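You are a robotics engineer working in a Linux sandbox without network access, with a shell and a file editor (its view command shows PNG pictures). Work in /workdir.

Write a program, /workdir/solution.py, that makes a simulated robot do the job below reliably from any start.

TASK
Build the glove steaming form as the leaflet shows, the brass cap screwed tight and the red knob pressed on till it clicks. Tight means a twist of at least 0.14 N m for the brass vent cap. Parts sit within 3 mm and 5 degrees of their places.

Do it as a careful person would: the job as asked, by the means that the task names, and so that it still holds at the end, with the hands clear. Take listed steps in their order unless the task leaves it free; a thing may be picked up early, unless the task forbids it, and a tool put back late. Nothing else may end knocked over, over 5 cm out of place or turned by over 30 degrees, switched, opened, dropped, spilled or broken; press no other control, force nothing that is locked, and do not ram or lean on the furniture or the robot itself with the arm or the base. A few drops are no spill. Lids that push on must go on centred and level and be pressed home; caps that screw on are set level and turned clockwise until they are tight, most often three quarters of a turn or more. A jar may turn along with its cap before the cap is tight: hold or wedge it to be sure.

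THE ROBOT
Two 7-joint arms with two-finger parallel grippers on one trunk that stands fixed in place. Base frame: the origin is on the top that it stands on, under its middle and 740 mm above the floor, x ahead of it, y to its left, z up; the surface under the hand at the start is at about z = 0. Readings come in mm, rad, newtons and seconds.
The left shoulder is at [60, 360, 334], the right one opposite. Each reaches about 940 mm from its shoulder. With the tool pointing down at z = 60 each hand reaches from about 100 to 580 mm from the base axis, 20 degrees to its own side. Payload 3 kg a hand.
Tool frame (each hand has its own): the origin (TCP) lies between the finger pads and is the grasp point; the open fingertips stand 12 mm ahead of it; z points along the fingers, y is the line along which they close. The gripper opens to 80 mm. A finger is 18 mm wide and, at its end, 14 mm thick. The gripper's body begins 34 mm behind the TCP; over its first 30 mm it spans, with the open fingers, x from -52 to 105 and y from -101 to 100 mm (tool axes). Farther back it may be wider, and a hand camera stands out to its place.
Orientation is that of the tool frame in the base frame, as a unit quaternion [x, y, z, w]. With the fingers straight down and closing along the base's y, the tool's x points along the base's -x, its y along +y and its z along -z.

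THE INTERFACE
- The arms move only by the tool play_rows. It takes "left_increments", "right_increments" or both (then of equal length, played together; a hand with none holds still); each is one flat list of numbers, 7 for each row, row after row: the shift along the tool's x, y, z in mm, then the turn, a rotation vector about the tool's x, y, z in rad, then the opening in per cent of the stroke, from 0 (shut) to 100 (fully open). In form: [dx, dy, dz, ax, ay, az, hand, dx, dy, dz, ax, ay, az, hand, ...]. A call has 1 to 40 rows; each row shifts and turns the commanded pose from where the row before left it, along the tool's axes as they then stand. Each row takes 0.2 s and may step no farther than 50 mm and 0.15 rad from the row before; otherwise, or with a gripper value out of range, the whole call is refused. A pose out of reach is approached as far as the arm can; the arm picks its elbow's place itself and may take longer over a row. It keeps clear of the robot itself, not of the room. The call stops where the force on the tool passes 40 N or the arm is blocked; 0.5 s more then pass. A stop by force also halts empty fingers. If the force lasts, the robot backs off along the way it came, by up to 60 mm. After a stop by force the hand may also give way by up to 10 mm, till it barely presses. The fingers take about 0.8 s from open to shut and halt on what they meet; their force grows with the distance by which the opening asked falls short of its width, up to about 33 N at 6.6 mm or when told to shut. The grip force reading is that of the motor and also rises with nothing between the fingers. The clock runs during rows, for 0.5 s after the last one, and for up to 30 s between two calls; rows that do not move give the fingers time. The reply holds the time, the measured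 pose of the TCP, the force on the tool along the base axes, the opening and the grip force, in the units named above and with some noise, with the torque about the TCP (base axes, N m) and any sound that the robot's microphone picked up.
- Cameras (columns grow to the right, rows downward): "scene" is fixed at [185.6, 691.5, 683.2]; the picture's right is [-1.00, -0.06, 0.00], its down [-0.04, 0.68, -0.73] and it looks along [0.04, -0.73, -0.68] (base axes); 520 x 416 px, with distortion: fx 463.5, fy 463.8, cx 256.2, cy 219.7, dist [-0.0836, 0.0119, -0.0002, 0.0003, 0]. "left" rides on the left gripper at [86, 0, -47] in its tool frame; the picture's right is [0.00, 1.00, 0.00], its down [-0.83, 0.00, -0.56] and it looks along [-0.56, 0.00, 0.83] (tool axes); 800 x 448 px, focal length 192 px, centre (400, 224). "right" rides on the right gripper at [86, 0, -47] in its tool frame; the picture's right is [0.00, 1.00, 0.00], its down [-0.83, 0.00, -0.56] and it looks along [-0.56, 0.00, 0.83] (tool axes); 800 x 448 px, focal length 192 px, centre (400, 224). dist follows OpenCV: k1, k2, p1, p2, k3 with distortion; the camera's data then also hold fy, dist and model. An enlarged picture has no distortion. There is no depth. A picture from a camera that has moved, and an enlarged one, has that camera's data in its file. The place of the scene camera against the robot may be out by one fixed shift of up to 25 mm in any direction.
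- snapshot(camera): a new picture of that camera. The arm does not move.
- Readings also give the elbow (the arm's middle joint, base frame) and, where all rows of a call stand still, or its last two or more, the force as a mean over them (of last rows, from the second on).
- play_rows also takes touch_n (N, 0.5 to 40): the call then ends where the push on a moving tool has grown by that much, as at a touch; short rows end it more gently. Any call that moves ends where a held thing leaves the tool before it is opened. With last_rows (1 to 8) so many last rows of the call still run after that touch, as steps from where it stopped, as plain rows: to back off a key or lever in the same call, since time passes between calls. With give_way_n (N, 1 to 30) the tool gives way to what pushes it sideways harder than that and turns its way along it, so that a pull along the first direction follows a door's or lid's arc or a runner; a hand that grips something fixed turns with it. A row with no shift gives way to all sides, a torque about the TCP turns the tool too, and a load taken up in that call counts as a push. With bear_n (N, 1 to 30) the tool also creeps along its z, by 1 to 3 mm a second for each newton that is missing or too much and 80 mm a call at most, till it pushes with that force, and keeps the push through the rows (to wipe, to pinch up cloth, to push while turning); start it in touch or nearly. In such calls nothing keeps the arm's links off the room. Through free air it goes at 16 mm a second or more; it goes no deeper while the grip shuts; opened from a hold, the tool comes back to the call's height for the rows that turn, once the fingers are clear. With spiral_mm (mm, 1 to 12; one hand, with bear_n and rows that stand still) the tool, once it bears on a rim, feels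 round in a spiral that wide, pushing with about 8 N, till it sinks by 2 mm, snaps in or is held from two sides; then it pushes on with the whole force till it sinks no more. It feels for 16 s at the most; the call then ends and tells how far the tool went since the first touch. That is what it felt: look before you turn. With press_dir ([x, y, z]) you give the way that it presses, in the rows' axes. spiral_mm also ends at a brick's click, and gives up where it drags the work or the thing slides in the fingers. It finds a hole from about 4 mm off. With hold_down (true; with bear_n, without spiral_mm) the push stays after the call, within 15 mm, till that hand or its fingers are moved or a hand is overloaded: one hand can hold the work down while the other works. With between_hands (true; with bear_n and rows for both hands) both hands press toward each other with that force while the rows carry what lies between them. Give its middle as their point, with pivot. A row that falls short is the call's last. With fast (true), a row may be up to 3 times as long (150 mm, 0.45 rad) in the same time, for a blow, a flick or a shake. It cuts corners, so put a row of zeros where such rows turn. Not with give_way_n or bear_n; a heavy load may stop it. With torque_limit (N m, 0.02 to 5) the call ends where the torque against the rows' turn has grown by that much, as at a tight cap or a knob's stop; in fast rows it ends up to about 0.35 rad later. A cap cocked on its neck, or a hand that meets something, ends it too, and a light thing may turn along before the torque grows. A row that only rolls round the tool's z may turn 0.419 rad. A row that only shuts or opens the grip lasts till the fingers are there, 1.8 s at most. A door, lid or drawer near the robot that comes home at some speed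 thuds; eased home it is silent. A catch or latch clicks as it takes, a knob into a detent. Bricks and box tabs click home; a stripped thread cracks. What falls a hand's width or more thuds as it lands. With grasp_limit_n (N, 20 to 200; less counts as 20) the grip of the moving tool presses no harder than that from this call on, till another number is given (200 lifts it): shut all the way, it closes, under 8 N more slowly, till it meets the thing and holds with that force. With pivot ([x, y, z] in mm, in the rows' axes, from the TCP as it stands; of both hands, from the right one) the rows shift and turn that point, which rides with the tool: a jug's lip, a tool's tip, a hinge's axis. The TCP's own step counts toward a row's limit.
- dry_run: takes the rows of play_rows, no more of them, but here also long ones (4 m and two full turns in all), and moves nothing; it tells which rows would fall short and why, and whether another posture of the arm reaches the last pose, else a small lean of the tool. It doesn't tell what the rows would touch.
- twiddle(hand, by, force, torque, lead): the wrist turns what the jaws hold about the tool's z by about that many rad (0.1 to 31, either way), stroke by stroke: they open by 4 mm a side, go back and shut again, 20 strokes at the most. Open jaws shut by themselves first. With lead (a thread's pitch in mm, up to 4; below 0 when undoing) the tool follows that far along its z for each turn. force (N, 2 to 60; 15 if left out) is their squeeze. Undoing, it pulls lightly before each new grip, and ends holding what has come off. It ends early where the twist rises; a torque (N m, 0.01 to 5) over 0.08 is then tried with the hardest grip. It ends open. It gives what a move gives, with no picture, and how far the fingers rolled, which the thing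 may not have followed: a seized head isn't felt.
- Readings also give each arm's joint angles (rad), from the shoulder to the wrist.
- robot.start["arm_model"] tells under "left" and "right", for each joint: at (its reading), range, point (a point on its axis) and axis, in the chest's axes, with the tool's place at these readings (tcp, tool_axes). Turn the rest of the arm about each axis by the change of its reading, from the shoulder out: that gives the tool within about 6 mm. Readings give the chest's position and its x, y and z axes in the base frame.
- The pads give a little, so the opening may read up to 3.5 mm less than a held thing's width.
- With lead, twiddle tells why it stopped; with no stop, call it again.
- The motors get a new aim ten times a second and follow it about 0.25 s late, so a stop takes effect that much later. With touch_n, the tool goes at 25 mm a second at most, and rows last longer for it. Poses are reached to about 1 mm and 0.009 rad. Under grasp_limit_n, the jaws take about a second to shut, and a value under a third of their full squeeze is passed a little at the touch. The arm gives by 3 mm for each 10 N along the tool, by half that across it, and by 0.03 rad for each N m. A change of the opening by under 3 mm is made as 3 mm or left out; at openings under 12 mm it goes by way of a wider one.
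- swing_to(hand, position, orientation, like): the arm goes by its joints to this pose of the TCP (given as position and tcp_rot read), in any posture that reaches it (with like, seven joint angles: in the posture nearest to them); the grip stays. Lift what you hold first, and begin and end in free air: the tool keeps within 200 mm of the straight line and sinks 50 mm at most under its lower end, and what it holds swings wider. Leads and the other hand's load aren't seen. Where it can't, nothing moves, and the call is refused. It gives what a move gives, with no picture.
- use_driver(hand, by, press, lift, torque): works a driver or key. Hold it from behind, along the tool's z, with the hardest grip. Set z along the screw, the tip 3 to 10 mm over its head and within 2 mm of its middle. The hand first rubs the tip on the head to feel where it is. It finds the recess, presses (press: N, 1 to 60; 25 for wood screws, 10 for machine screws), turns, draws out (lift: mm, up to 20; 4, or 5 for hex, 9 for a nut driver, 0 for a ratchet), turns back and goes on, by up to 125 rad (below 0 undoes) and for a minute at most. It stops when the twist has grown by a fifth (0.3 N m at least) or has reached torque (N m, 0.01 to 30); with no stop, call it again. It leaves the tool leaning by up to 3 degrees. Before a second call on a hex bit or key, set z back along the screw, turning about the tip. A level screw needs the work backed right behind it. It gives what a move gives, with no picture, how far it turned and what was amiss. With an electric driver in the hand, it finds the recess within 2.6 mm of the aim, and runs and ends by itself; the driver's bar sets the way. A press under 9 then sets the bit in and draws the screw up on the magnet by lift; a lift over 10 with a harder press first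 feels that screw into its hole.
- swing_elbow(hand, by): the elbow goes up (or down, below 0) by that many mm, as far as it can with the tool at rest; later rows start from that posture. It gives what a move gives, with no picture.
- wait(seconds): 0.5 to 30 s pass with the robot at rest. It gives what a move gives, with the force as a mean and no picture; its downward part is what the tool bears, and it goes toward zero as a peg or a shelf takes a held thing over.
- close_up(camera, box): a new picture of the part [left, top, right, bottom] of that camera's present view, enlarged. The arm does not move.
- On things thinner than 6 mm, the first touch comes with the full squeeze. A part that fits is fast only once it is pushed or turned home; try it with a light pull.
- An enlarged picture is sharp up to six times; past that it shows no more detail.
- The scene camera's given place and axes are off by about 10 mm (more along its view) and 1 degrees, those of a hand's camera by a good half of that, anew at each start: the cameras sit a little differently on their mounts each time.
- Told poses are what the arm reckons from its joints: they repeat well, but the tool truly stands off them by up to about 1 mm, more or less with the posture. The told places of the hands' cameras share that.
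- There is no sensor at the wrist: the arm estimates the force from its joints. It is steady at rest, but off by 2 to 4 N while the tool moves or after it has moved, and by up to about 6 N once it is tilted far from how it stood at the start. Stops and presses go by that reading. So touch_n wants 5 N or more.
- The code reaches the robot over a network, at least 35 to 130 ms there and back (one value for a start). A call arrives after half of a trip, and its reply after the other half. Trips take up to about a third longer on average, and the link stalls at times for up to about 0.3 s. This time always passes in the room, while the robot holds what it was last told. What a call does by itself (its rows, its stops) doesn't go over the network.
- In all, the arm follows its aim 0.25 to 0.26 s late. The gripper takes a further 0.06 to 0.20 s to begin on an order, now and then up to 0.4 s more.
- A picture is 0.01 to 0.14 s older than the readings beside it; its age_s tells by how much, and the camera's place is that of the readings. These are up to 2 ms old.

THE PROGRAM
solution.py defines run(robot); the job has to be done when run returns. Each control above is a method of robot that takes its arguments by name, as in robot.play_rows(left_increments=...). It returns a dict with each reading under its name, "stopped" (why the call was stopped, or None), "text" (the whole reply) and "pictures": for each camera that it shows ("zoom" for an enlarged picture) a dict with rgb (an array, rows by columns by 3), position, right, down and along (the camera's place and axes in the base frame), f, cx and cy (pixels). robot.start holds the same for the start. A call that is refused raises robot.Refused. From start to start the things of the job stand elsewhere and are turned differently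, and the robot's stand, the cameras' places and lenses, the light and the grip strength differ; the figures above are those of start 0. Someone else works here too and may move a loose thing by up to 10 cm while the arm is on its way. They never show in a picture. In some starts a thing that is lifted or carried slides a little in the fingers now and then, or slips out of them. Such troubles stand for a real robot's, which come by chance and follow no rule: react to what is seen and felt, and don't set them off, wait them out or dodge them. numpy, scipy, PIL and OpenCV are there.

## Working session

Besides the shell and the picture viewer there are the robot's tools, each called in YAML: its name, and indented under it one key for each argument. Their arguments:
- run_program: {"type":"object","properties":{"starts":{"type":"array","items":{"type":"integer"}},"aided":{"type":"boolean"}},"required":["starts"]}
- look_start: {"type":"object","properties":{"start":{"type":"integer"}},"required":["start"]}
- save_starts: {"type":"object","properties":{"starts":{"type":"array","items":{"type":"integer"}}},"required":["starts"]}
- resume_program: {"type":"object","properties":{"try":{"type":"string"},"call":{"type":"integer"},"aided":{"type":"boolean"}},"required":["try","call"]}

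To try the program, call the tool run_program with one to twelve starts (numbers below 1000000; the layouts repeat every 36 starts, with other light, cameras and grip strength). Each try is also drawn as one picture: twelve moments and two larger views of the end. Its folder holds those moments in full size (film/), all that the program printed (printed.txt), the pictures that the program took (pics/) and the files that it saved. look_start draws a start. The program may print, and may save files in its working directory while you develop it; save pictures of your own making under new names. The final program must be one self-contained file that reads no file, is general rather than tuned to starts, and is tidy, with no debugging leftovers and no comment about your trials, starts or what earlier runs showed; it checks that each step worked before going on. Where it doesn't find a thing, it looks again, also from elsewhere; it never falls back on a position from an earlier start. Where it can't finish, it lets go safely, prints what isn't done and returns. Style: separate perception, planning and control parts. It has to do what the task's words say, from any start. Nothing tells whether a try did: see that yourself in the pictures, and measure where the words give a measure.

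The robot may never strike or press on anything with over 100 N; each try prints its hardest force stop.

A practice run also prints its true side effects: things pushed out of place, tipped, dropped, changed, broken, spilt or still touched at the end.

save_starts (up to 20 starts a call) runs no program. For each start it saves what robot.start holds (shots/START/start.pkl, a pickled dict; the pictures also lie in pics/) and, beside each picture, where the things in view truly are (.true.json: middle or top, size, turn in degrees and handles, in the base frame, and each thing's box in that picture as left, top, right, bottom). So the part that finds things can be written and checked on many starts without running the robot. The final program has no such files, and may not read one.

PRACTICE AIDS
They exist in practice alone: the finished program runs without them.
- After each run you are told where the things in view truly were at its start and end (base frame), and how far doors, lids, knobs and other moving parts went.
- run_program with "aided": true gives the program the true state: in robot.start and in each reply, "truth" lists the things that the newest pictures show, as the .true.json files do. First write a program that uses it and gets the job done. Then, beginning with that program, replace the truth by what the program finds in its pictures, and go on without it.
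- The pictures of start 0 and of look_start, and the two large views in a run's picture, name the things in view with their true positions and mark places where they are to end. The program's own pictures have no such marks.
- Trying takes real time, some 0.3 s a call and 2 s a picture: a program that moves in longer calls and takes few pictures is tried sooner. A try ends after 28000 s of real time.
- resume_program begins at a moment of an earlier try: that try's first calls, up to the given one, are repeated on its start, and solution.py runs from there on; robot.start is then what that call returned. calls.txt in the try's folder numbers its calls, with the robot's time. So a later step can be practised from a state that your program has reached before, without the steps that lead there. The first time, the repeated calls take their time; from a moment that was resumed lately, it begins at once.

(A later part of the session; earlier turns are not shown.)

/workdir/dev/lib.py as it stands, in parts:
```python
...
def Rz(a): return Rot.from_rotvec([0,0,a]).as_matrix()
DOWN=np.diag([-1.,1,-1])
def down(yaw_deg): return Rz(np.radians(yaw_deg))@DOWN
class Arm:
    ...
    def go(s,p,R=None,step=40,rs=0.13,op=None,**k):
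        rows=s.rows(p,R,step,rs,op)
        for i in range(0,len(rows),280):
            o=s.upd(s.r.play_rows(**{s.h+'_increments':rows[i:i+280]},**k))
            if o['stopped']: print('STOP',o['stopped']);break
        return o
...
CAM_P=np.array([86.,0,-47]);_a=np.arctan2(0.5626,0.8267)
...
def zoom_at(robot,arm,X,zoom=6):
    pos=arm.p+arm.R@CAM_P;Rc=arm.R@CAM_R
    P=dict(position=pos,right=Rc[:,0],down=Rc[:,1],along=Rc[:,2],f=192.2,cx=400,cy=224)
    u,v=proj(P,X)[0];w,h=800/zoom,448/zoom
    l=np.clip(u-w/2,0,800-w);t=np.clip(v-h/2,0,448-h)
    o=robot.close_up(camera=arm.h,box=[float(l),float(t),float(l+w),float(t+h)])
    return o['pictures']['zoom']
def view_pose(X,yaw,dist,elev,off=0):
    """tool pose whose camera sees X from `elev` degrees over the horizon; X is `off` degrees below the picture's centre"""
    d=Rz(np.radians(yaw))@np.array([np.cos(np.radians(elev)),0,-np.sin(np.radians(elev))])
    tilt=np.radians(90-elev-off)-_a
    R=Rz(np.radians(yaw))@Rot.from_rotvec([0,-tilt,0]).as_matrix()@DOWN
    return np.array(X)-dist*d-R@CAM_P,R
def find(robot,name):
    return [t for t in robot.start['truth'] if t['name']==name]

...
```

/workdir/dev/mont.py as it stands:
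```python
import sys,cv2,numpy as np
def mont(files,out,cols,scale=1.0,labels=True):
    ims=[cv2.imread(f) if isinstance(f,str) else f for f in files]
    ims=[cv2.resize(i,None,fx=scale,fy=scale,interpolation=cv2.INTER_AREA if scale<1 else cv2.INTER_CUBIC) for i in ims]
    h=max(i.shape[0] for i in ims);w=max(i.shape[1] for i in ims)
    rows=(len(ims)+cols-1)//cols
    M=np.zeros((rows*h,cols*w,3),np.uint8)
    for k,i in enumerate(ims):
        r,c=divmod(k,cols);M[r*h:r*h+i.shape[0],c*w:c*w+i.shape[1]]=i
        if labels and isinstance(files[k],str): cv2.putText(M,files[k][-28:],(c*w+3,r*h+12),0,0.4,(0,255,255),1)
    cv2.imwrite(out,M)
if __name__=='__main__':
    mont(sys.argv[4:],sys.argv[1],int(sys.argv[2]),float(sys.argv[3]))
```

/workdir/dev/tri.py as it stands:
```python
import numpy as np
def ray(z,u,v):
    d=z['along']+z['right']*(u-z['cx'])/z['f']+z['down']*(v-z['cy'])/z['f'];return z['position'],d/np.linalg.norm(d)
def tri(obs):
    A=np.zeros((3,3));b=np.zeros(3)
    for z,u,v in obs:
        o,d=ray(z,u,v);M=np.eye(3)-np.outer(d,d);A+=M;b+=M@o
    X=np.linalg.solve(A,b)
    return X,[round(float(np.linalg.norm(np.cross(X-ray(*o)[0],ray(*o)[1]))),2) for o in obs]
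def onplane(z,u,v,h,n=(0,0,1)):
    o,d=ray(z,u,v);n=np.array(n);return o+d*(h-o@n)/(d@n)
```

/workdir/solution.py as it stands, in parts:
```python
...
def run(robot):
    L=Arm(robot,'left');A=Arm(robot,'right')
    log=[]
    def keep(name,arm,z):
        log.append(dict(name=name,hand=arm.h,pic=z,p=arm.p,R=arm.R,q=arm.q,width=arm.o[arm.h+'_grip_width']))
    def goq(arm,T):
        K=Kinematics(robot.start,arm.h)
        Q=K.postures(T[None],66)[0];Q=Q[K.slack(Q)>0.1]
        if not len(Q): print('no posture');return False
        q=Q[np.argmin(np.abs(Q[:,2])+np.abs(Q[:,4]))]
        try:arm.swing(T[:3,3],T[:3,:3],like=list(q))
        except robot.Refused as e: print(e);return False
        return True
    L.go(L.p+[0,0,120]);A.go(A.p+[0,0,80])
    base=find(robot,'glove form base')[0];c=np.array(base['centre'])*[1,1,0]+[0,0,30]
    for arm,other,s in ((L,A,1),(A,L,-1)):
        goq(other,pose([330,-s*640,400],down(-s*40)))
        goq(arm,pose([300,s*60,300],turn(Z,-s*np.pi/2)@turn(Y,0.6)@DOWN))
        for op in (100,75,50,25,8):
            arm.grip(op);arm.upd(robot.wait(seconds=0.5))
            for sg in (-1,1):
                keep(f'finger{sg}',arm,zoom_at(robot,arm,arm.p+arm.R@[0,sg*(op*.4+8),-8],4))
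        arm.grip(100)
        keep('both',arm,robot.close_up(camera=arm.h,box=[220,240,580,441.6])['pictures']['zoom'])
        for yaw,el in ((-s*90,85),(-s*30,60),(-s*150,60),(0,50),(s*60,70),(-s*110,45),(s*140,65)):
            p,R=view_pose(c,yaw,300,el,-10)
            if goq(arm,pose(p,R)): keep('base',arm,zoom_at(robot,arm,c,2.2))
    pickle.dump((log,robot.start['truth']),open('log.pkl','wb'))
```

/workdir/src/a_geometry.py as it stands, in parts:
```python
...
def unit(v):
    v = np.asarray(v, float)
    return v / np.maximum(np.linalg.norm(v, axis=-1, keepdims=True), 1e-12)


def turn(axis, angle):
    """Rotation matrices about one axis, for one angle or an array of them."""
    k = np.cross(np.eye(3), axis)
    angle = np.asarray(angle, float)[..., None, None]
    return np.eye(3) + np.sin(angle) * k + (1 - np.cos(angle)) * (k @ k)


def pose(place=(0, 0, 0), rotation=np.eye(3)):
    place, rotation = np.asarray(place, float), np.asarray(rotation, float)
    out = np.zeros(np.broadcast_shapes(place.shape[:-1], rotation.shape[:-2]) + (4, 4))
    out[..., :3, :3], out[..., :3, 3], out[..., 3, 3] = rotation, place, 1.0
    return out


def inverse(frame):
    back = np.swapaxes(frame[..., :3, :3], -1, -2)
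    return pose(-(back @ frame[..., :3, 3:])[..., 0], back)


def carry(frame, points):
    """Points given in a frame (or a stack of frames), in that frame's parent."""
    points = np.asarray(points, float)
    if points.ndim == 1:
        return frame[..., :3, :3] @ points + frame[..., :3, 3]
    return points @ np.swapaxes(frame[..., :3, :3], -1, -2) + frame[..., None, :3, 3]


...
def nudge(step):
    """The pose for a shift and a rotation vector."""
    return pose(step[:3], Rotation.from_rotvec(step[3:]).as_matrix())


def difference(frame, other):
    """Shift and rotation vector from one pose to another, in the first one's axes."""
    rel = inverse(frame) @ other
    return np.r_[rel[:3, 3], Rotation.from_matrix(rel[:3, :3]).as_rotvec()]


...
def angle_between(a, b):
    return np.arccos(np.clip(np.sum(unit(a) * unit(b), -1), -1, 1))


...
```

View /workdir/dev/m.png

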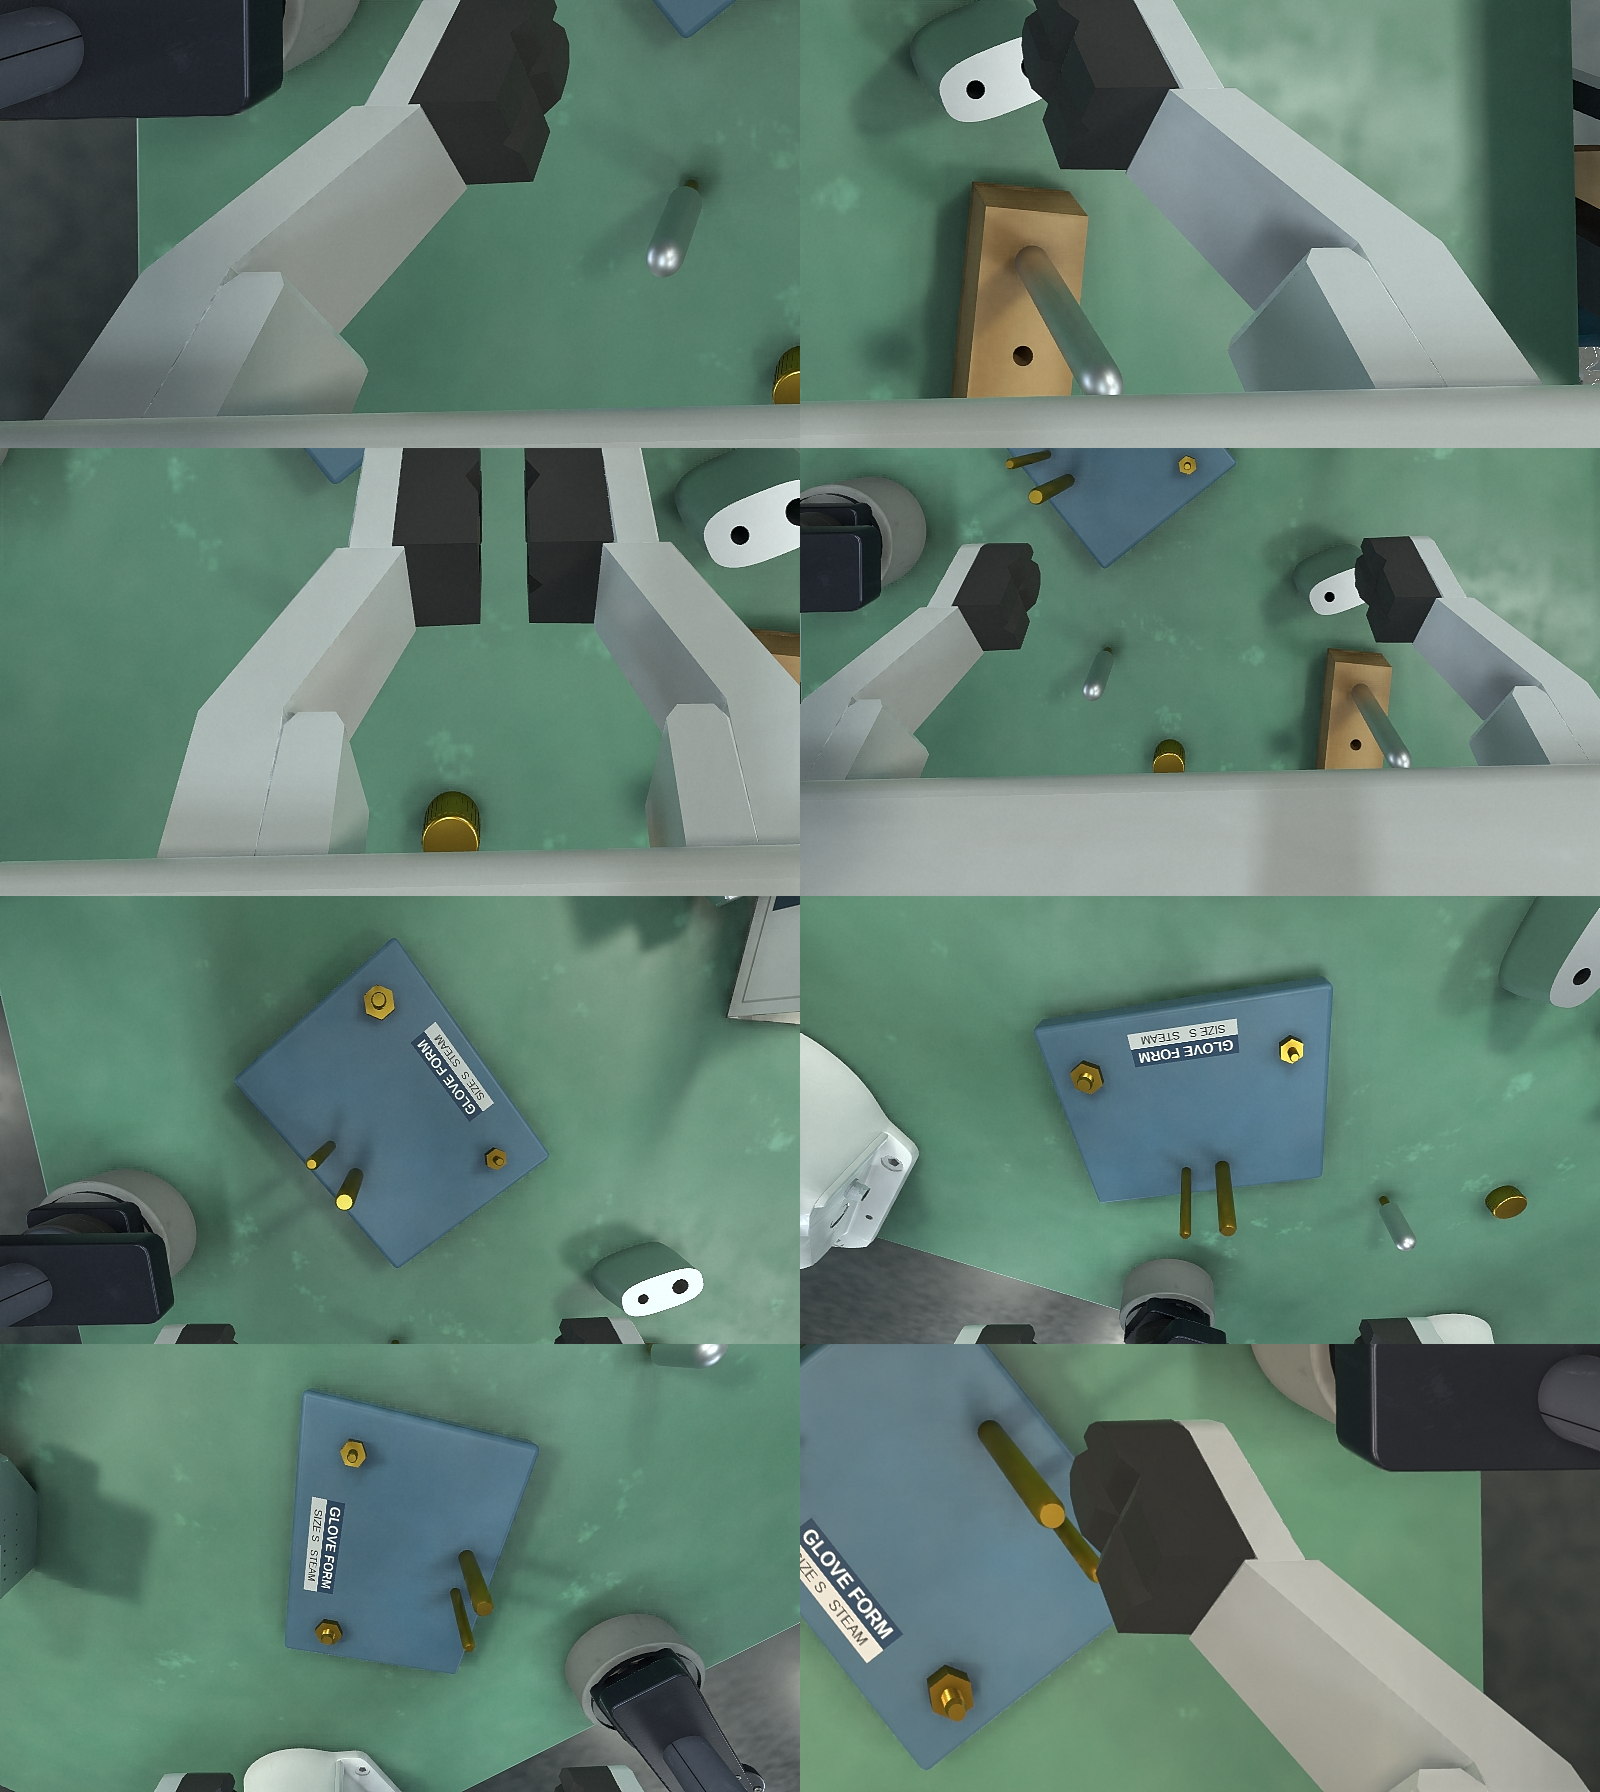

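```bash
cd /workdir; python3 - <<'E'
s=open('solution.py').read()
s=s.replace("for op in (100,75,50,25,8):","for op in (100,55,15):").replace("[0,sg*(op*.4+8),-8],4)","[0,sg*(op*.4+8),-4],3.3)")
s=s.replace("    pickle.dump((log","""        for name in (('cuff block','palm plate') if s>0 else ('thick thumb','valve knob','brass vent cap','short finger','finger rack')):
            t=find(robot,name)[0];cc=np.array(t['centre'],float);big=name=='finger rack'
            n=0
            for yaw,el in ((-s*90,80),(-s*30,50),(-s*150,50),(0,65),(s*60,60),(s*140,60),(-s*110,45)):
                p,R=view_pose(cc,yaw,300 if big else 240,el,-10)
                if n<4 and p[2]>150 and goq(arm,pose(p,R)): keep(name,arm,zoom_at(robot,arm,cc,2.2 if big else 3.5 if name=='palm plate' else 5));n+=1
    # gripper outline
    goq(L,pose([400,100,450],down(0)))
    R=Rz(np.pi/2)@Rot.from_rotvec([0,-(np.pi/2-0.6),0]).as_matrix()@DOWN
    if goq(A,pose(np.array([380,-330,500])-R@CAM_P,R)):
        for yaw in (0,-90):
            L.go([400,100,450],down(yaw));keep('grip',A,zoom_at(robot,A,[380,100,510],4));log[-1]['other']=(L.p,L.R,L.q)
    pickle.dump((log""")
open('solution.py','w').write(s)
E
```

```text
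(no output)
```

run_program:
  starts: [8,16,52]
  aided: true

```text
start 8: the program ran to its end; ended at 173 s after 109 calls; force stops 0; side effects: none; picture: runs/010_start8/film.png
truly, at the start (base frame, mm): glove form base middle [164.0, 114.0, 49.0], turned 85.0 degrees; cuff block middle [251.0, -150.0, 23.0], turned 86.0 degrees; palm plate middle [385.0, 69.0, 41.0], turned -138.0 degrees; medium finger middle [267.0, -412.0, 46.0], turned -96.0 degrees; long finger middle [285.0, -233.0, 53.0], turned -96.0 degrees; medium finger middle [276.0, -323.0, 46.0], turned -96.0 degrees; short finger middle [361.0, -98.0, 31.0], turned 31.0 degrees; thick thumb middle [498.0, -198.0, 11.0], turned -73.0 degrees; valve knob middle [94.0, -234.0, 9.0], turned -77.0 degrees; brass vent cap middle [123.0, -61.0, 8.0], turned -176.0 degrees; leaflet middle [555.0, 227.0, 133.0], turned -87.0 degrees; banded glove pair middle [590.0, -329.0, 30.0], turned -86.0 degrees; banded glove pair middle [591.0, -330.0, 10.0], turned -84.0 degrees; finger rack middle [276.0, -323.0, 11.0], turned -96.0 degrees; banded glove pair middle [582.0, -485.0, 30.0], turned -91.0 degrees; banded glove pair middle [577.0, -478.0, 10.0], turned -97.0 degrees
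truly, at the end (base frame, mm): glove form base middle [164.0, 114.0, 49.0], turned 85.0 degrees; cuff block middle [251.0, -150.0, 23.0], turned 86.0 degrees; palm plate middle [385.0, 69.0, 41.0], turned -138.0 degrees; medium finger middle [267.0, -412.0, 46.0], turned -96.0 degrees; long finger middle [285.0, -233.0, 53.0], turned -96.0 degrees; medium finger middle [276.0, -323.0, 46.0], turned -96.0 degrees; short finger middle [361.0, -98.0, 31.0], turned 31.0 degrees; thick thumb middle [498.0, -198.0, 11.0], turned -73.0 degrees; valve knob middle [94.0, -234.0, 9.0], turned -77.0 degrees; brass vent cap middle [123.0, -61.0, 8.0], turned -176.0 degrees; leaflet middle [555.0, 227.0, 133.0], turned -87.0 degrees
no posture
no posture
no posture
it found no way there; nothing moved
no posture
no posture
no posture
no posture
no posture
no posture
no posture
no posture
it found no way there; nothing moved
it found no way there; nothing moved
no posture
no posture
no posture
no posture

start 16: the program ran to its end; ended at 138 s after 98 calls; force stops 0; side effects: none; picture: runs/010_start16/film.png
truly, at the start (base frame, mm): glove form base middle [306.0, 33.0, 49.0], turned 87.0 degrees; cuff block middle [103.0, 223.0, 23.0], turned -159.0 degrees; palm plate middle [278.0, 214.0, 41.0], turned 41.0 degrees; medium finger middle [318.0, -368.0, 46.0], turned -93.0 degrees; long finger middle [327.0, -188.0, 53.0], turned -93.0 degrees; medium finger middle [322.0, -278.0, 46.0], turned -93.0 degrees; short finger middle [78.0, -239.0, 31.0], turned 79.0 degrees; thick thumb middle [510.0, -43.0, 11.0], turned 24.0 degrees; valve knob middle [220.0, -359.0, 9.0], turned -104.0 degrees; brass vent cap middle [160.0, -65.0, 8.0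], turned -36.0 degrees; banded glove pair middle [582.0, -485.0, 30.0], turned -91.0 degrees; leaflet middle [589.0, 341.0, 133.0], turned -84.0 degrees; banded glove pair middle [577.0, -478.0, 10.0], turned -97.0 degrees; banded glove pair middle [590.0, -329.0, 30.0], turned -86.0 degrees; banded glove pair middle [591.0, -330.0, 10.0], turned -84.0 degrees; finger rack middle [322.0, -278.0, 11.0], turned -93.0 degrees
truly, at the end (base frame, mm): glove form base middle [306.0, 33.0, 49.0], turned 87.0 degrees; cuff block middle [103.0, 223.0, 23.0], turned -159.0 degrees; palm plate middle [278.0, 214.0, 41.0], turned 41.0 degrees; medium finger middle [318.0, -368.0, 46.0], turned -93.0 degrees; long finger middle [327.0, -188.0, 53.0], turned -93.0 degrees; medium finger middle [322.0, -278.0, 46.0], turned -93.0 degrees; short finger middle [78.0, -239.0, 31.0], turned 79.0 degrees; thick thumb middle [510.0, -43.0, 11.0], turned 24.0 degrees; valve knob middle [220.0, -359.0, 9.0], turned -104.0 degrees; brass vent cap middle [160.0, -65.0, 8.0], turned -36.0 degrees
no posture
no posture
no posture
no posture
no posture
no posture
no posture
no posture
no posture
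no posture
no posture
no posture
no posture
no posture
no posture
no posture
no posture
no posture
no posture
no posture
no posture
no posture
no posture
no posture
no posture
no posture
no posture
no posture

start 52: the program ran to its end; ended at 139 s after 98 calls; force stops 0; side effects: none; picture: runs/010_start52/film.png
truly, at the start (base frame, mm): glove form base middle [306.0, 33.0, 49.0], turned 87.0 degrees; cuff block middle [103.0, 223.0, 23.0], turned -159.0 degrees; palm plate middle [278.0, 214.0, 41.0], turned 41.0 degrees; medium finger middle [318.0, -368.0, 46.0], turned -93.0 degrees; long finger middle [327.0, -188.0, 53.0], turned -93.0 degrees; medium finger middle [322.0, -278.0, 46.0], turned -93.0 degrees; short finger middle [78.0, -239.0, 31.0], turned 79.0 degrees; thick thumb middle [510.0, -43.0, 11.0], turned 24.0 degrees; valve knob middle [220.0, -359.0, 9.0], turned -104.0 degrees; brass vent cap middle [160.0, -65.0, 8.0], turned -36.0 degrees; banded glove pair middle [590.0, -329.0, 30.0], turned -86.0 degrees; finger rack middle [322.0, -278.0, 11.0], turned -93.0 degrees; leaflet middle [589.0, 341.0, 133.0], turned -84.0 degrees; banded glove pair middle [582.0, -485.0, 30.0], turned -91.0 degrees; banded glove pair middle [591.0, -330.0, 10.0], turned -84.0 degrees; banded glove pair middle [577.0, -478.0, 10.0], turned -97.0 degrees
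truly, at the end (base frame, mm): glove form base middle [306.0, 33.0, 49.0], turned 87.0 degrees; cuff block middle [103.0, 223.0, 23.0], turned -159.0 degrees; palm plate middle [278.0, 214.0, 41.0], turned 41.0 degrees; medium finger middle [318.0, -368.0, 46.0], turned -93.0 degrees; long finger middle [327.0, -188.0, 53.0], turned -93.0 degrees; medium finger middle [322.0, -278.0, 46.0], turned -93.0 degrees; short finger middle [78.0, -239.0, 31.0], turned 79.0 degrees; thick thumb middle [510.0, -43.0, 11.0], turned 24.0 degrees; valve knob middle [220.0, -359.0, 9.0], turned -104.0 degrees; brass vent cap middle [160.0, -65.0, 8.0], turned -36.0 degrees
no posture
no posture
no posture
no posture
no posture
no posture
no posture
no posture
no posture
no posture
no posture
no posture
no posture
no posture
no posture
no posture
no posture
no posture
no posture
no posture
no posture
no posture
no posture
no posture
no posture
no posture
no posture
no posture
```

```bash
cd /workdir; ls -la --time-style=full-iso runs/*/log.pkl | tail -3; python3 - <<'E'
import pickle,sys,glob,cv2,numpy as np
sys.path.insert(0,'dev');from mont import mont
from tri import *
f=sorted(glob.glob('runs/*/log.pkl'))[-1]
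log,_=pickle.load(open(f,'rb'));print(f,[l['name'] for l in log])
ims=[]
for l in log[-2:]:
    im=l['pic']['rgb'][::-1,::-1,::-1].copy();ims.append(im)
    print(l['other'],{k:v for k,v in l['pic'].items() if k!='rgb'})
mont(ims,'dev/m.png',1,1.6)
E
```

```text
-rw-r--r-- 1 agent agent 48414328 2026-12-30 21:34:35.147883651 +0000 runs/010_start16/log.pkl
-rw-r--r-- 1 agent agent 48414328 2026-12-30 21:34:37.563883548 +0000 runs/010_start52/log.pkl
-rw-r--r-- 1 agent agent 52717704 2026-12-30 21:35:02.223882495 +0000 runs/010_start8/log.pkl
runs/010_start8/log.pkl ['finger-1', 'finger1', 'finger-1', 'finger1', 'finger-1', 'finger1', 'both', 'base', 'base', 'base', 'base', 'cuff block', 'cuff block', 'cuff block', 'cuff block', 'palm plate', 'palm plate', 'palm plate', 'palm plate', 'finger-1', 'finger1', 'finger-1', 'finger1', 'finger-1', 'finger1', 'both', 'base', 'base', 'base', 'base', 'base', 'base', 'thick thumb', 'thick thumb', 'thick thumb', 'thick thumb', 'brass vent cap', 'brass vent cap', 'brass vent cap', 'brass vent cap', 'short finger', 'short finger', 'short finger', 'short finger', 'finger rack', 'finger rack', 'finger rack', 'grip', 'grip']
(array([400.2, 100.1, 450.1]), array([[-0.99998   ,  0.00600589,  0.00198196],
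       [ 0.00599389,  0.999964  , -0.00600589],
       [-0.00201796, -0.00599389, -0.99998   ]]), array([ 0.571, -0.421,  0.066,  2.201,  0.031,  1.358,  0.621])) {'position': array([ 379.9, -331.2,  500.1]), 'right': array([-1.    , -0.0013, -0.0019]), 'down': array([-0.0019,  0.0013,  1.    ]), 'along': array([-0.0012,  1.    , -0.0013]), 'f': 768.8, 'cx': 400.0, 'cy': 205.2, 'age_s': 0.02}
(array([400. , 100.5, 449.9]), array([[ 0.00283381,  0.99997099, -0.00707003],
       [ 0.999995  , -0.00282381,  0.00142441],
       [ 0.0014044 , -0.00707403, -0.99997399]]), array([ 0.803, -0.419, -0.126,  2.194, -0.049,  1.368, -0.874])) {'position': array([ 380. , -331.2,  500.1]), 'right': array([-1.    , -0.0013, -0.0019]), 'down': array([-0.0019,  0.0014,  1.    ]), 'along': array([-0.0013,  1.    , -0.0014]), 'f': 768.8, 'cx': 400.0, 'cy': 205.2, 'age_s': 0.037}
```

View /workdir/dev/m.png

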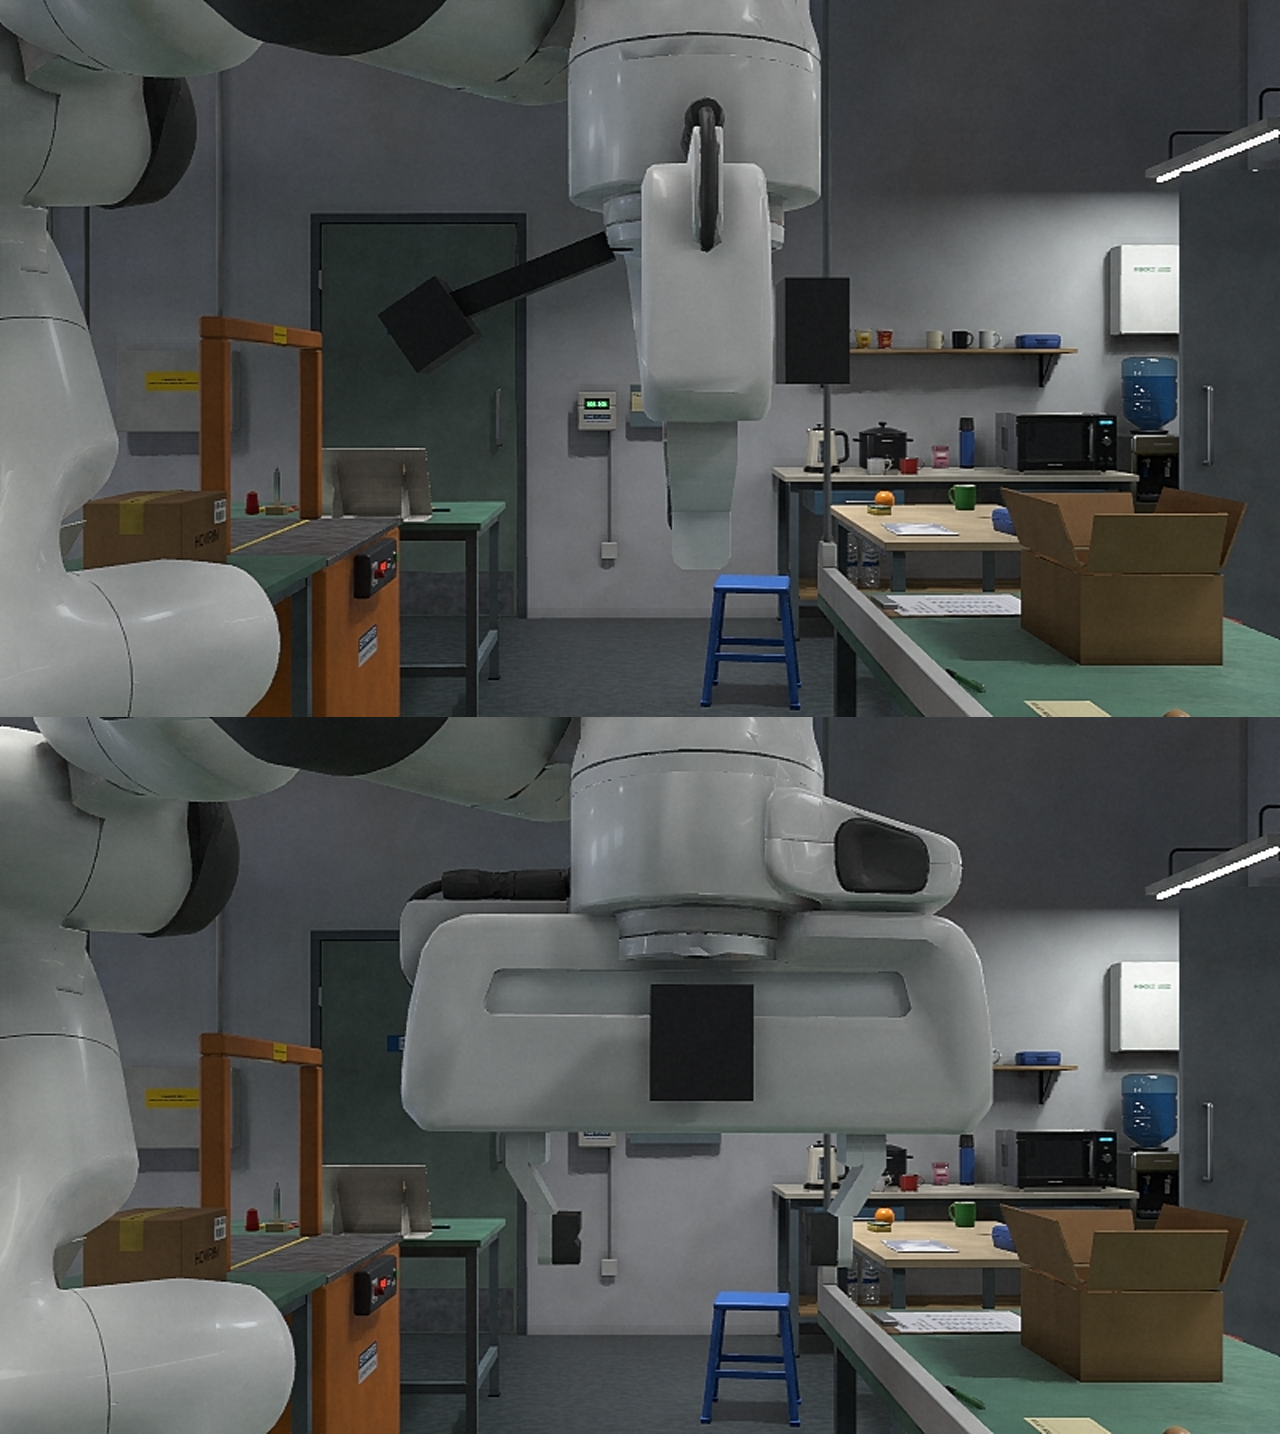

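```bash
cd /workdir
cat > src/b_shapes.py <<'E'

# =============================================================================
# Shapes: solids (for clearance and hiding) and edges (for seeing)
# =============================================================================


def solid(centre, size, corner=0.0, edge=0.0, rotation=np.eye(3)):
    """A box whose upright corners and whose top and bottom edges may be rounded."""
    return [(pose(centre, rotation), np.array(size) / 2, corner, edge)]


def rod(x, y, low, high, diameter, edge=0.0):
    return solid((x, y, (low + high) / 2), (diameter, diameter, high - low), diameter / 2, edge)


def placed(frame, solids):
    return [(frame @ f, *rest) for f, *rest in solids]


def distance(solids, points, reach=np.inf):
    """Signed distance from each point to the nearest solid, where that is less than reach."""
    flat = points.reshape(-1, 3)
    out = np.full(len(flat), reach, float)
    if not len(flat):
        return out.reshape(points.shape[:-1])
    columns = np.ascontiguousarray(flat.T)
    low, high = columns.min(1), columns.max(1)
    for frame, half, corner, edge in solids:
        centre, extent = frame[:3, 3], np.abs(frame[:3, :3]) @ half + reach
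        if np.any(centre - extent > high) or np.any(centre + extent < low):
            continue
        near = np.flatnonzero(np.abs(columns[2] - centre[2]) < extent[2])
        for axis in (1, 0):
            near = near[np.abs(columns[axis, near] - centre[axis]) < extent[axis]]
        local = np.abs((flat[near] - centre) @ frame[:3, :3]) - half
        level = _outside(local[:, 0] + corner, local[:, 1] + corner) - corner
        out[near] = np.minimum(out[near], _outside(level + edge, local[:, 2] + edge) - edge)
    return out.reshape(points.shape[:-1])


def _outside(a, b):
    return np.hypot(np.maximum(a, 0), np.maximum(b, 0)) + np.minimum(np.maximum(a, b), 0)


# An edge is a set of rows: point, tangent and the radius by which the edge is rounded.

def line(start, end, count, radius=0.0):
    start, end = np.array(start, float), np.array(end, float)
    shares = (np.arange(count)[:, None] + 0.5) / count
    return np.c_[start + (end - start) * shares, np.tile(np.r_[unit(end - start), radius], (count, 1))]


def loop(corners, count, radius=0.0):
    return np.vstack([line(a, b, count, radius) for a, b in zip(corners, np.roll(corners, -1, 0))])


def rectangle(x0, x1, y0, y1, z, count, radius=0.0):
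    return loop([(x0, y0, z), (x1, y0, z), (x1, y1, z), (x0, y1, z)], count, radius)


def oval(x, y, z, length, width, count, radius=0.0, power=2.0):
    angles = (np.arange(count) + 0.5) * 2 * np.pi / count

    def at(a):
        span = (np.abs(np.cos(a)) ** power + np.abs(np.sin(a)) ** power) ** (-1 / power)
        return np.c_[x + span * np.cos(a) * length / 2, y + span * np.sin(a) * width / 2, np.full(count, z)]

    return np.c_[at(angles), unit(at(angles + 0.01) - at(angles - 0.01)), np.full(count, radius)]


def ring(x, y, z, diameter, count, radius=0.0):
    return oval(x, y, z, diameter - 2 * radius, diameter - 2 * radius, count, radius)


def ball(centre, diameter, count):
    k = np.arange(count) + 0.5
    height, angle = k / count, k * 2.39996
    level = np.sqrt(1 - height ** 2)
    return np.c_[np.tile(centre, (count, 1)), level * np.cos(angle), level * np.sin(angle), height,
                 np.full(count, diameter / 2)]


class Shape:
    """The solids and edges of a thing, in its own frame."""

    def __init__(self, solids, edges):
        self.solids, self.edges = solids, np.vstack(edges)

    def at(self, frame):
        edges = np.c_[carry(frame, self.edges[:, :3]), self.edges[:, 3:6] @ frame[:3, :3].T, self.edges[:, 6]]
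        return Shape(placed(frame, self.solids), [edges])

    def __add__(self, other):
        return Shape(self.solids + other.solids, [self.edges, other.edges])

    def rims(self, eye):
        """Each edge as the eye sees it: two sides of a rounded one."""
        rounded = np.flatnonzero(self.edges[:, 6] > 0)
        edges = self.edges[np.r_[:len(self.edges), rounded]]
        sides = np.r_[np.ones(len(self.edges)), -np.ones(len(rounded))][:, None]
        centres, tangents, radii = edges[:, :3], edges[:, 3:6], edges[:, 6:]
        sight = eye - centres
        across = sight - tangents * np.sum(sight * tangents, 1, keepdims=True)
        lean = np.minimum(radii / np.linalg.norm(across, axis=1, keepdims=True), 0.9)
        normals = sides * unit(np.cross(tangents, sight)) * np.sqrt(1 - lean ** 2) + unit(across) * lean
        return centres + radii * normals, tangents

    def in_sight(self, points, eye, others=()):
        """Which points are hidden neither by the shape itself nor by the other solids."""
        steps = np.r_[0.0, 0.8, 1.6, 3, 5, 8:50:4, 52:130:7]
        rays = points[:, None] + unit(eye - points)[:, None] * steps[:, None]
        inside = steps < np.linalg.norm(eye - points, axis=1, keepdims=True) - 25
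        seen = np.all((distance(self.solids, rays, 1.0) > -0.25) | ~inside, 1)
        return seen & np.all((distance(others, rays, 2.0) > 1.0) | ~inside, 1)

E
cat > src/d_vision.py <<'E'

# =============================================================================
# Perception: pictures, and fitting shapes to them
# =============================================================================

_PITCH = turn(Y, -np.arcsin(0.5624))
MOUNT = pose((85.6, 0.0, -47.4), _PITCH @ turn(Z, np.pi / 2))      # the hand camera's told place on the tool
FOCAL, WIDTH, HEIGHT = 192.2, 800, 448


class Picture:
    """One picture of a hand camera, with the pose of the tool and of the camera."""

    def __init__(self, shot, mount):
        axes = Rotation.from_matrix(np.c_[shot["right"], shot["down"], shot["along"]]).as_matrix()
        self.tool = pose(shot["position"], axes) @ inverse(MOUNT)
        self.frame = self.tool @ mount
        self.focal, self.centre = shot["f"], np.array([shot["cx"], shot["cy"]]) - 0.5
        self.rgb = shot["rgb"].astype(np.float32)
        self.size = np.array(self.rgb.shape[1::-1])
        self.tones = cv2.GaussianBlur(np.sqrt(self.rgb + 8) * 16, (0, 0), 0.7)
        self._slopes = {}

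    @property
    def eye(self):
        return self.frame[:3, 3]

    def project(self, points):
        local = (points - self.eye) @ self.frame[:3, :3]
        return local[..., :2] / np.maximum(local[..., 2:], 1.0) * self.focal + self.centre

    def across(self, points, tangents):
        """Where edge points show, and the direction across the edge there."""
        pixels = self.project(points)
        along = unit(self.project(points + 0.2 * tangents) - pixels)
        return pixels, along[..., ::-1] * (-1, 1)

    def shows(self, pixels, border=3):
        return np.all((pixels > border) & (pixels < self.size - 1 - border), -1)

    def scale(self, point):
        """Pixels for each mm at a point."""
        return self.focal / max((point - self.eye) @ self.frame[:3, 2], 1.0)

    def on_level(self, pixels, height):
        """The points at a height that show at these pixels."""
        flat = (np.asarray(pixels, float) - self.centre) / self.focal
        rays = np.concatenate([flat, np.ones_like(flat[..., :1])], -1) @ self.frame[:3, :3].T
        return self.eye + rays * (height - self.eye[2]) / np.minimum(rays[..., 2:], -1e-3)

    def slopes(self, blur):
        """For each pixel, the direction of the edge there as a doubled angle, and as long as the edge is clear."""
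        if blur not in self._slopes:
            gx, gy = (cv2.Sobel(self.tones, -1, *order, scale=1 / 8) for order in ((1, 0), (0, 1)))
            field = np.dstack([(gx * gx - gy * gy).sum(2), (2 * gx * gy).sum(2)])
            field = cv2.GaussianBlur(field, (0, 0), 1.0)
            field /= np.linalg.norm(field, axis=2, keepdims=True) + 12.0
            self._slopes[blur] = cv2.GaussianBlur(field, (0, 0), blur) * np.sqrt(1 + (blur / 1.6) ** 2)
        return self._slopes[blur]


def sample(image, pixels):
    """An image's values at sub-pixel places."""
    flat = np.ascontiguousarray(pixels, np.float32).reshape(-1, 2)
    padded = np.resize(flat, (-(-max(len(flat), 1) // 1024) * 1024, 2)).reshape(-1, 1024, 2)
    values = cv2.remap(image, padded, None, cv2.INTER_LINEAR, borderMode=cv2.BORDER_CONSTANT)
    return values.reshape(padded.shape[0] * 1024, -1)[:len(flat)].reshape(pixels.shape[:-1] + image.shape[2:])


def visible_edges(shape, frame, picture, others=()):
    """Points and tangents of the edges that a picture should show, in the shape's frame."""
    back = inverse(frame)
    eye = carry(back, picture.eye)
    points, tangents = shape.rims(eye)
    keep = picture.shows(picture.project(carry(frame, points))) & (angle_between(tangents, eye - points) % np.pi > 0.1)
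    keep[keep] = shape.in_sight(points[keep], eye, placed(back, others))
    return points[keep], tangents[keep]


def find_edges(picture, pixels, normals, reach):
    """Across each expected edge: how far off the nearest clear edge lies (pixels), and how clear it is (0 to 1)."""
    offsets = np.arange(-np.ceil(reach) - 2, np.ceil(reach) + 2.1, 0.5)
    along = normals[:, ::-1] * (1, -1)
    spots = (pixels[:, None, None] + offsets[:, None, None] * normals[:, None, None]
             + np.arange(-2, 3)[:, None] * along[:, None, None])
    profile = sample(picture.tones, np.clip(spots, 0, picture.size - 1)).mean(2)
    slope = np.linalg.norm(profile[:, 2:] - profile[:, :-2], axis=2)
    left, middle, right = slope[:, :-2], slope[:, 1:-1], slope[:, 2:]
    clarity = middle ** 2 / (middle ** 2 + 3.0 ** 2)
    merit = ((middle >= left) & (middle > right)) * clarity * middle ** 0.3 * np.exp(-(offsets[2:-2] / reach) ** 2)
    rows, best = np.arange(len(pixels)), merit.argmax(1)
    a, b, c = left[rows, best], middle[rows, best], right[rows, best]
    found = offsets[2:-2][best] + np.clip(0.25 * (a - c) / np.minimum(a - 2 * b + c, -1e-6), -0.3, 0.3)
    field = sample(picture.slopes(0.3), pixels + found[:, None] * normals)
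    aligned = np.sum(unit(field) * doubled(normals), 1) > 0.5
    return found, clarity[rows, best] * aligned * (merit[rows, best] > 0)


def doubled(normals):
    return np.stack([normals[..., 0] ** 2 - normals[..., 1] ** 2, 2 * normals[..., 0] * normals[..., 1]], -1)


def edge_scores(shape, frame, shifts, picture, blur, others=()):
    """How well the shape's edges lie on those of the picture, for each of many poses near a frame."""
    points, tangents = visible_edges(shape, frame, picture, others)
    if len(points) < 8:
        return np.zeros(len(shifts))
    every = max(1, len(points) // 90)
    points, tangents = points[::every], tangents[::every]
    _, normals = picture.across(carry(frame, points), tangents @ frame[:3, :3].T)
    field = sample(picture.slopes(blur), picture.project(carry(shifts, points)))
    return np.sum(field * doubled(normals), -1).mean(1)


class Fit:
    """A pose found in pictures, and the share of the expected edges that were really there."""

    def __init__(self, frame, share=0.0, count=0, error=0.0):
        self.frame, self.share, self.count, self.error = frame, share, count, error


def fit(shape, frame, pictures, spread, reach=(8, 5, 3, 2, 2), others=(), prior=None):
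    """Move a shape till its edges lie on those in the pictures.

    spread tells how far it may be from the prior pose: three shifts and three turns in its own axes."""
    prior = frame if prior is None else prior
    spread = np.maximum(spread, 1e-6)
    nudges = np.array([nudge(step) for step in np.diag([0.02] * 3 + [2e-4] * 3)])
    result = Fit(frame)
    for pixels_off in reach:
        rows, misses, weights = [], [], []
        for picture in pictures:
            points, tangents = visible_edges(shape, frame, picture, others)
            pixels, normals = picture.across(carry(frame, points), tangents @ frame[:3, :3].T)
            moved = picture.project(carry(frame @ nudges, points)) - pixels
            rows.append(np.sum(moved * normals, -1).T / ([0.02] * 3 + [2e-4] * 3))
            for kept, new in zip((misses, weights), find_edges(picture, pixels, normals, pixels_off)):
                kept.append(new)
        rows, misses, weights = np.vstack(rows), np.concatenate(misses), np.concatenate(weights)
        if len(misses) < 8:
            return Fit(frame)
        step, drift = np.zeros(6), difference(prior, frame)
        for width in np.geomspace(pixels_off, max(0.6, pixels_off / 4), 5):
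            trust = weights / (1 + ((misses - rows @ step) / width) ** 2) ** 2
            step = np.linalg.solve((rows.T * trust) @ rows + np.diag(spread ** -2.0),
                                   (rows.T * trust) @ misses - drift / spread ** 2)
        frame, left = frame @ nudge(step), np.abs(misses - rows @ step)
        good = (left < 1.3) & (weights > 0.3)
        result = Fit(frame, good.mean(), good.sum(), np.sqrt(np.mean(left[good] ** 2)) if good.any() else 0.0)
    return result

E
cat > dev/env.py <<'E'
import sys,glob,pickle,time,os
sys.path.insert(0,'/workdir/dev')
for _f in sorted(glob.glob('/workdir/src/*.py')): exec(compile(open(_f).read(),_f,'exec'))
from mont import mont
np.set_printoptions(precision=2,suppress=True,linewidth=170)
def overlay(pic,shape,frame,others=(),scale=1.0,im=None):
    if im is None: im=cv2.resize(pic.rgb[...,::-1].astype(np.uint8),None,fx=scale,fy=scale,interpolation=cv2.INTER_CUBIC)
    pts,tan=visible_edges(shape,frame,pic,others)
    if not len(pts): return im
    px,n=pic.across(carry(frame,pts),tan@frame[:3,:3].T)
    d,w=find_edges(pic,px,n,2)
    for p,dd,ww in zip(px,d,w):
        cv2.circle(im,tuple(np.round(((p+.5)*scale-.5)*8).astype(int)),10,(0,255,0) if abs(dd)<1.3 and ww>.3 else (255,0,255),-1,cv2.LINE_AA,3)
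    return im
E
cat > dev/t_fing.py <<'E'
exec(open('/workdir/dev/env.py').read())
log,_=pickle.load(open('runs/010_start16/log.pkl','rb'))
ims=[]
for i in (1,5):
    im=cv2.resize(log[i]['pic']['rgb'][...,::-1],None,fx=2,fy=2,interpolation=cv2.INTER_CUBIC)
    im=(255*(im/255.)**0.6).astype(np.uint8);ims.append(im);print(log[i]['width'],{k:v for k,v in log[i]['pic'].items() if k in('f','cx','cy')})
mont(ims,'dev/m.png',1)
E
python3 dev/t_fing.py
```

```text
79.9 {'f': 634.1, 'cx': 37.4, 'cy': -130.3}
11.9 {'f': 634.1, 'cx': 294.3, 'cy': -130.3}
```

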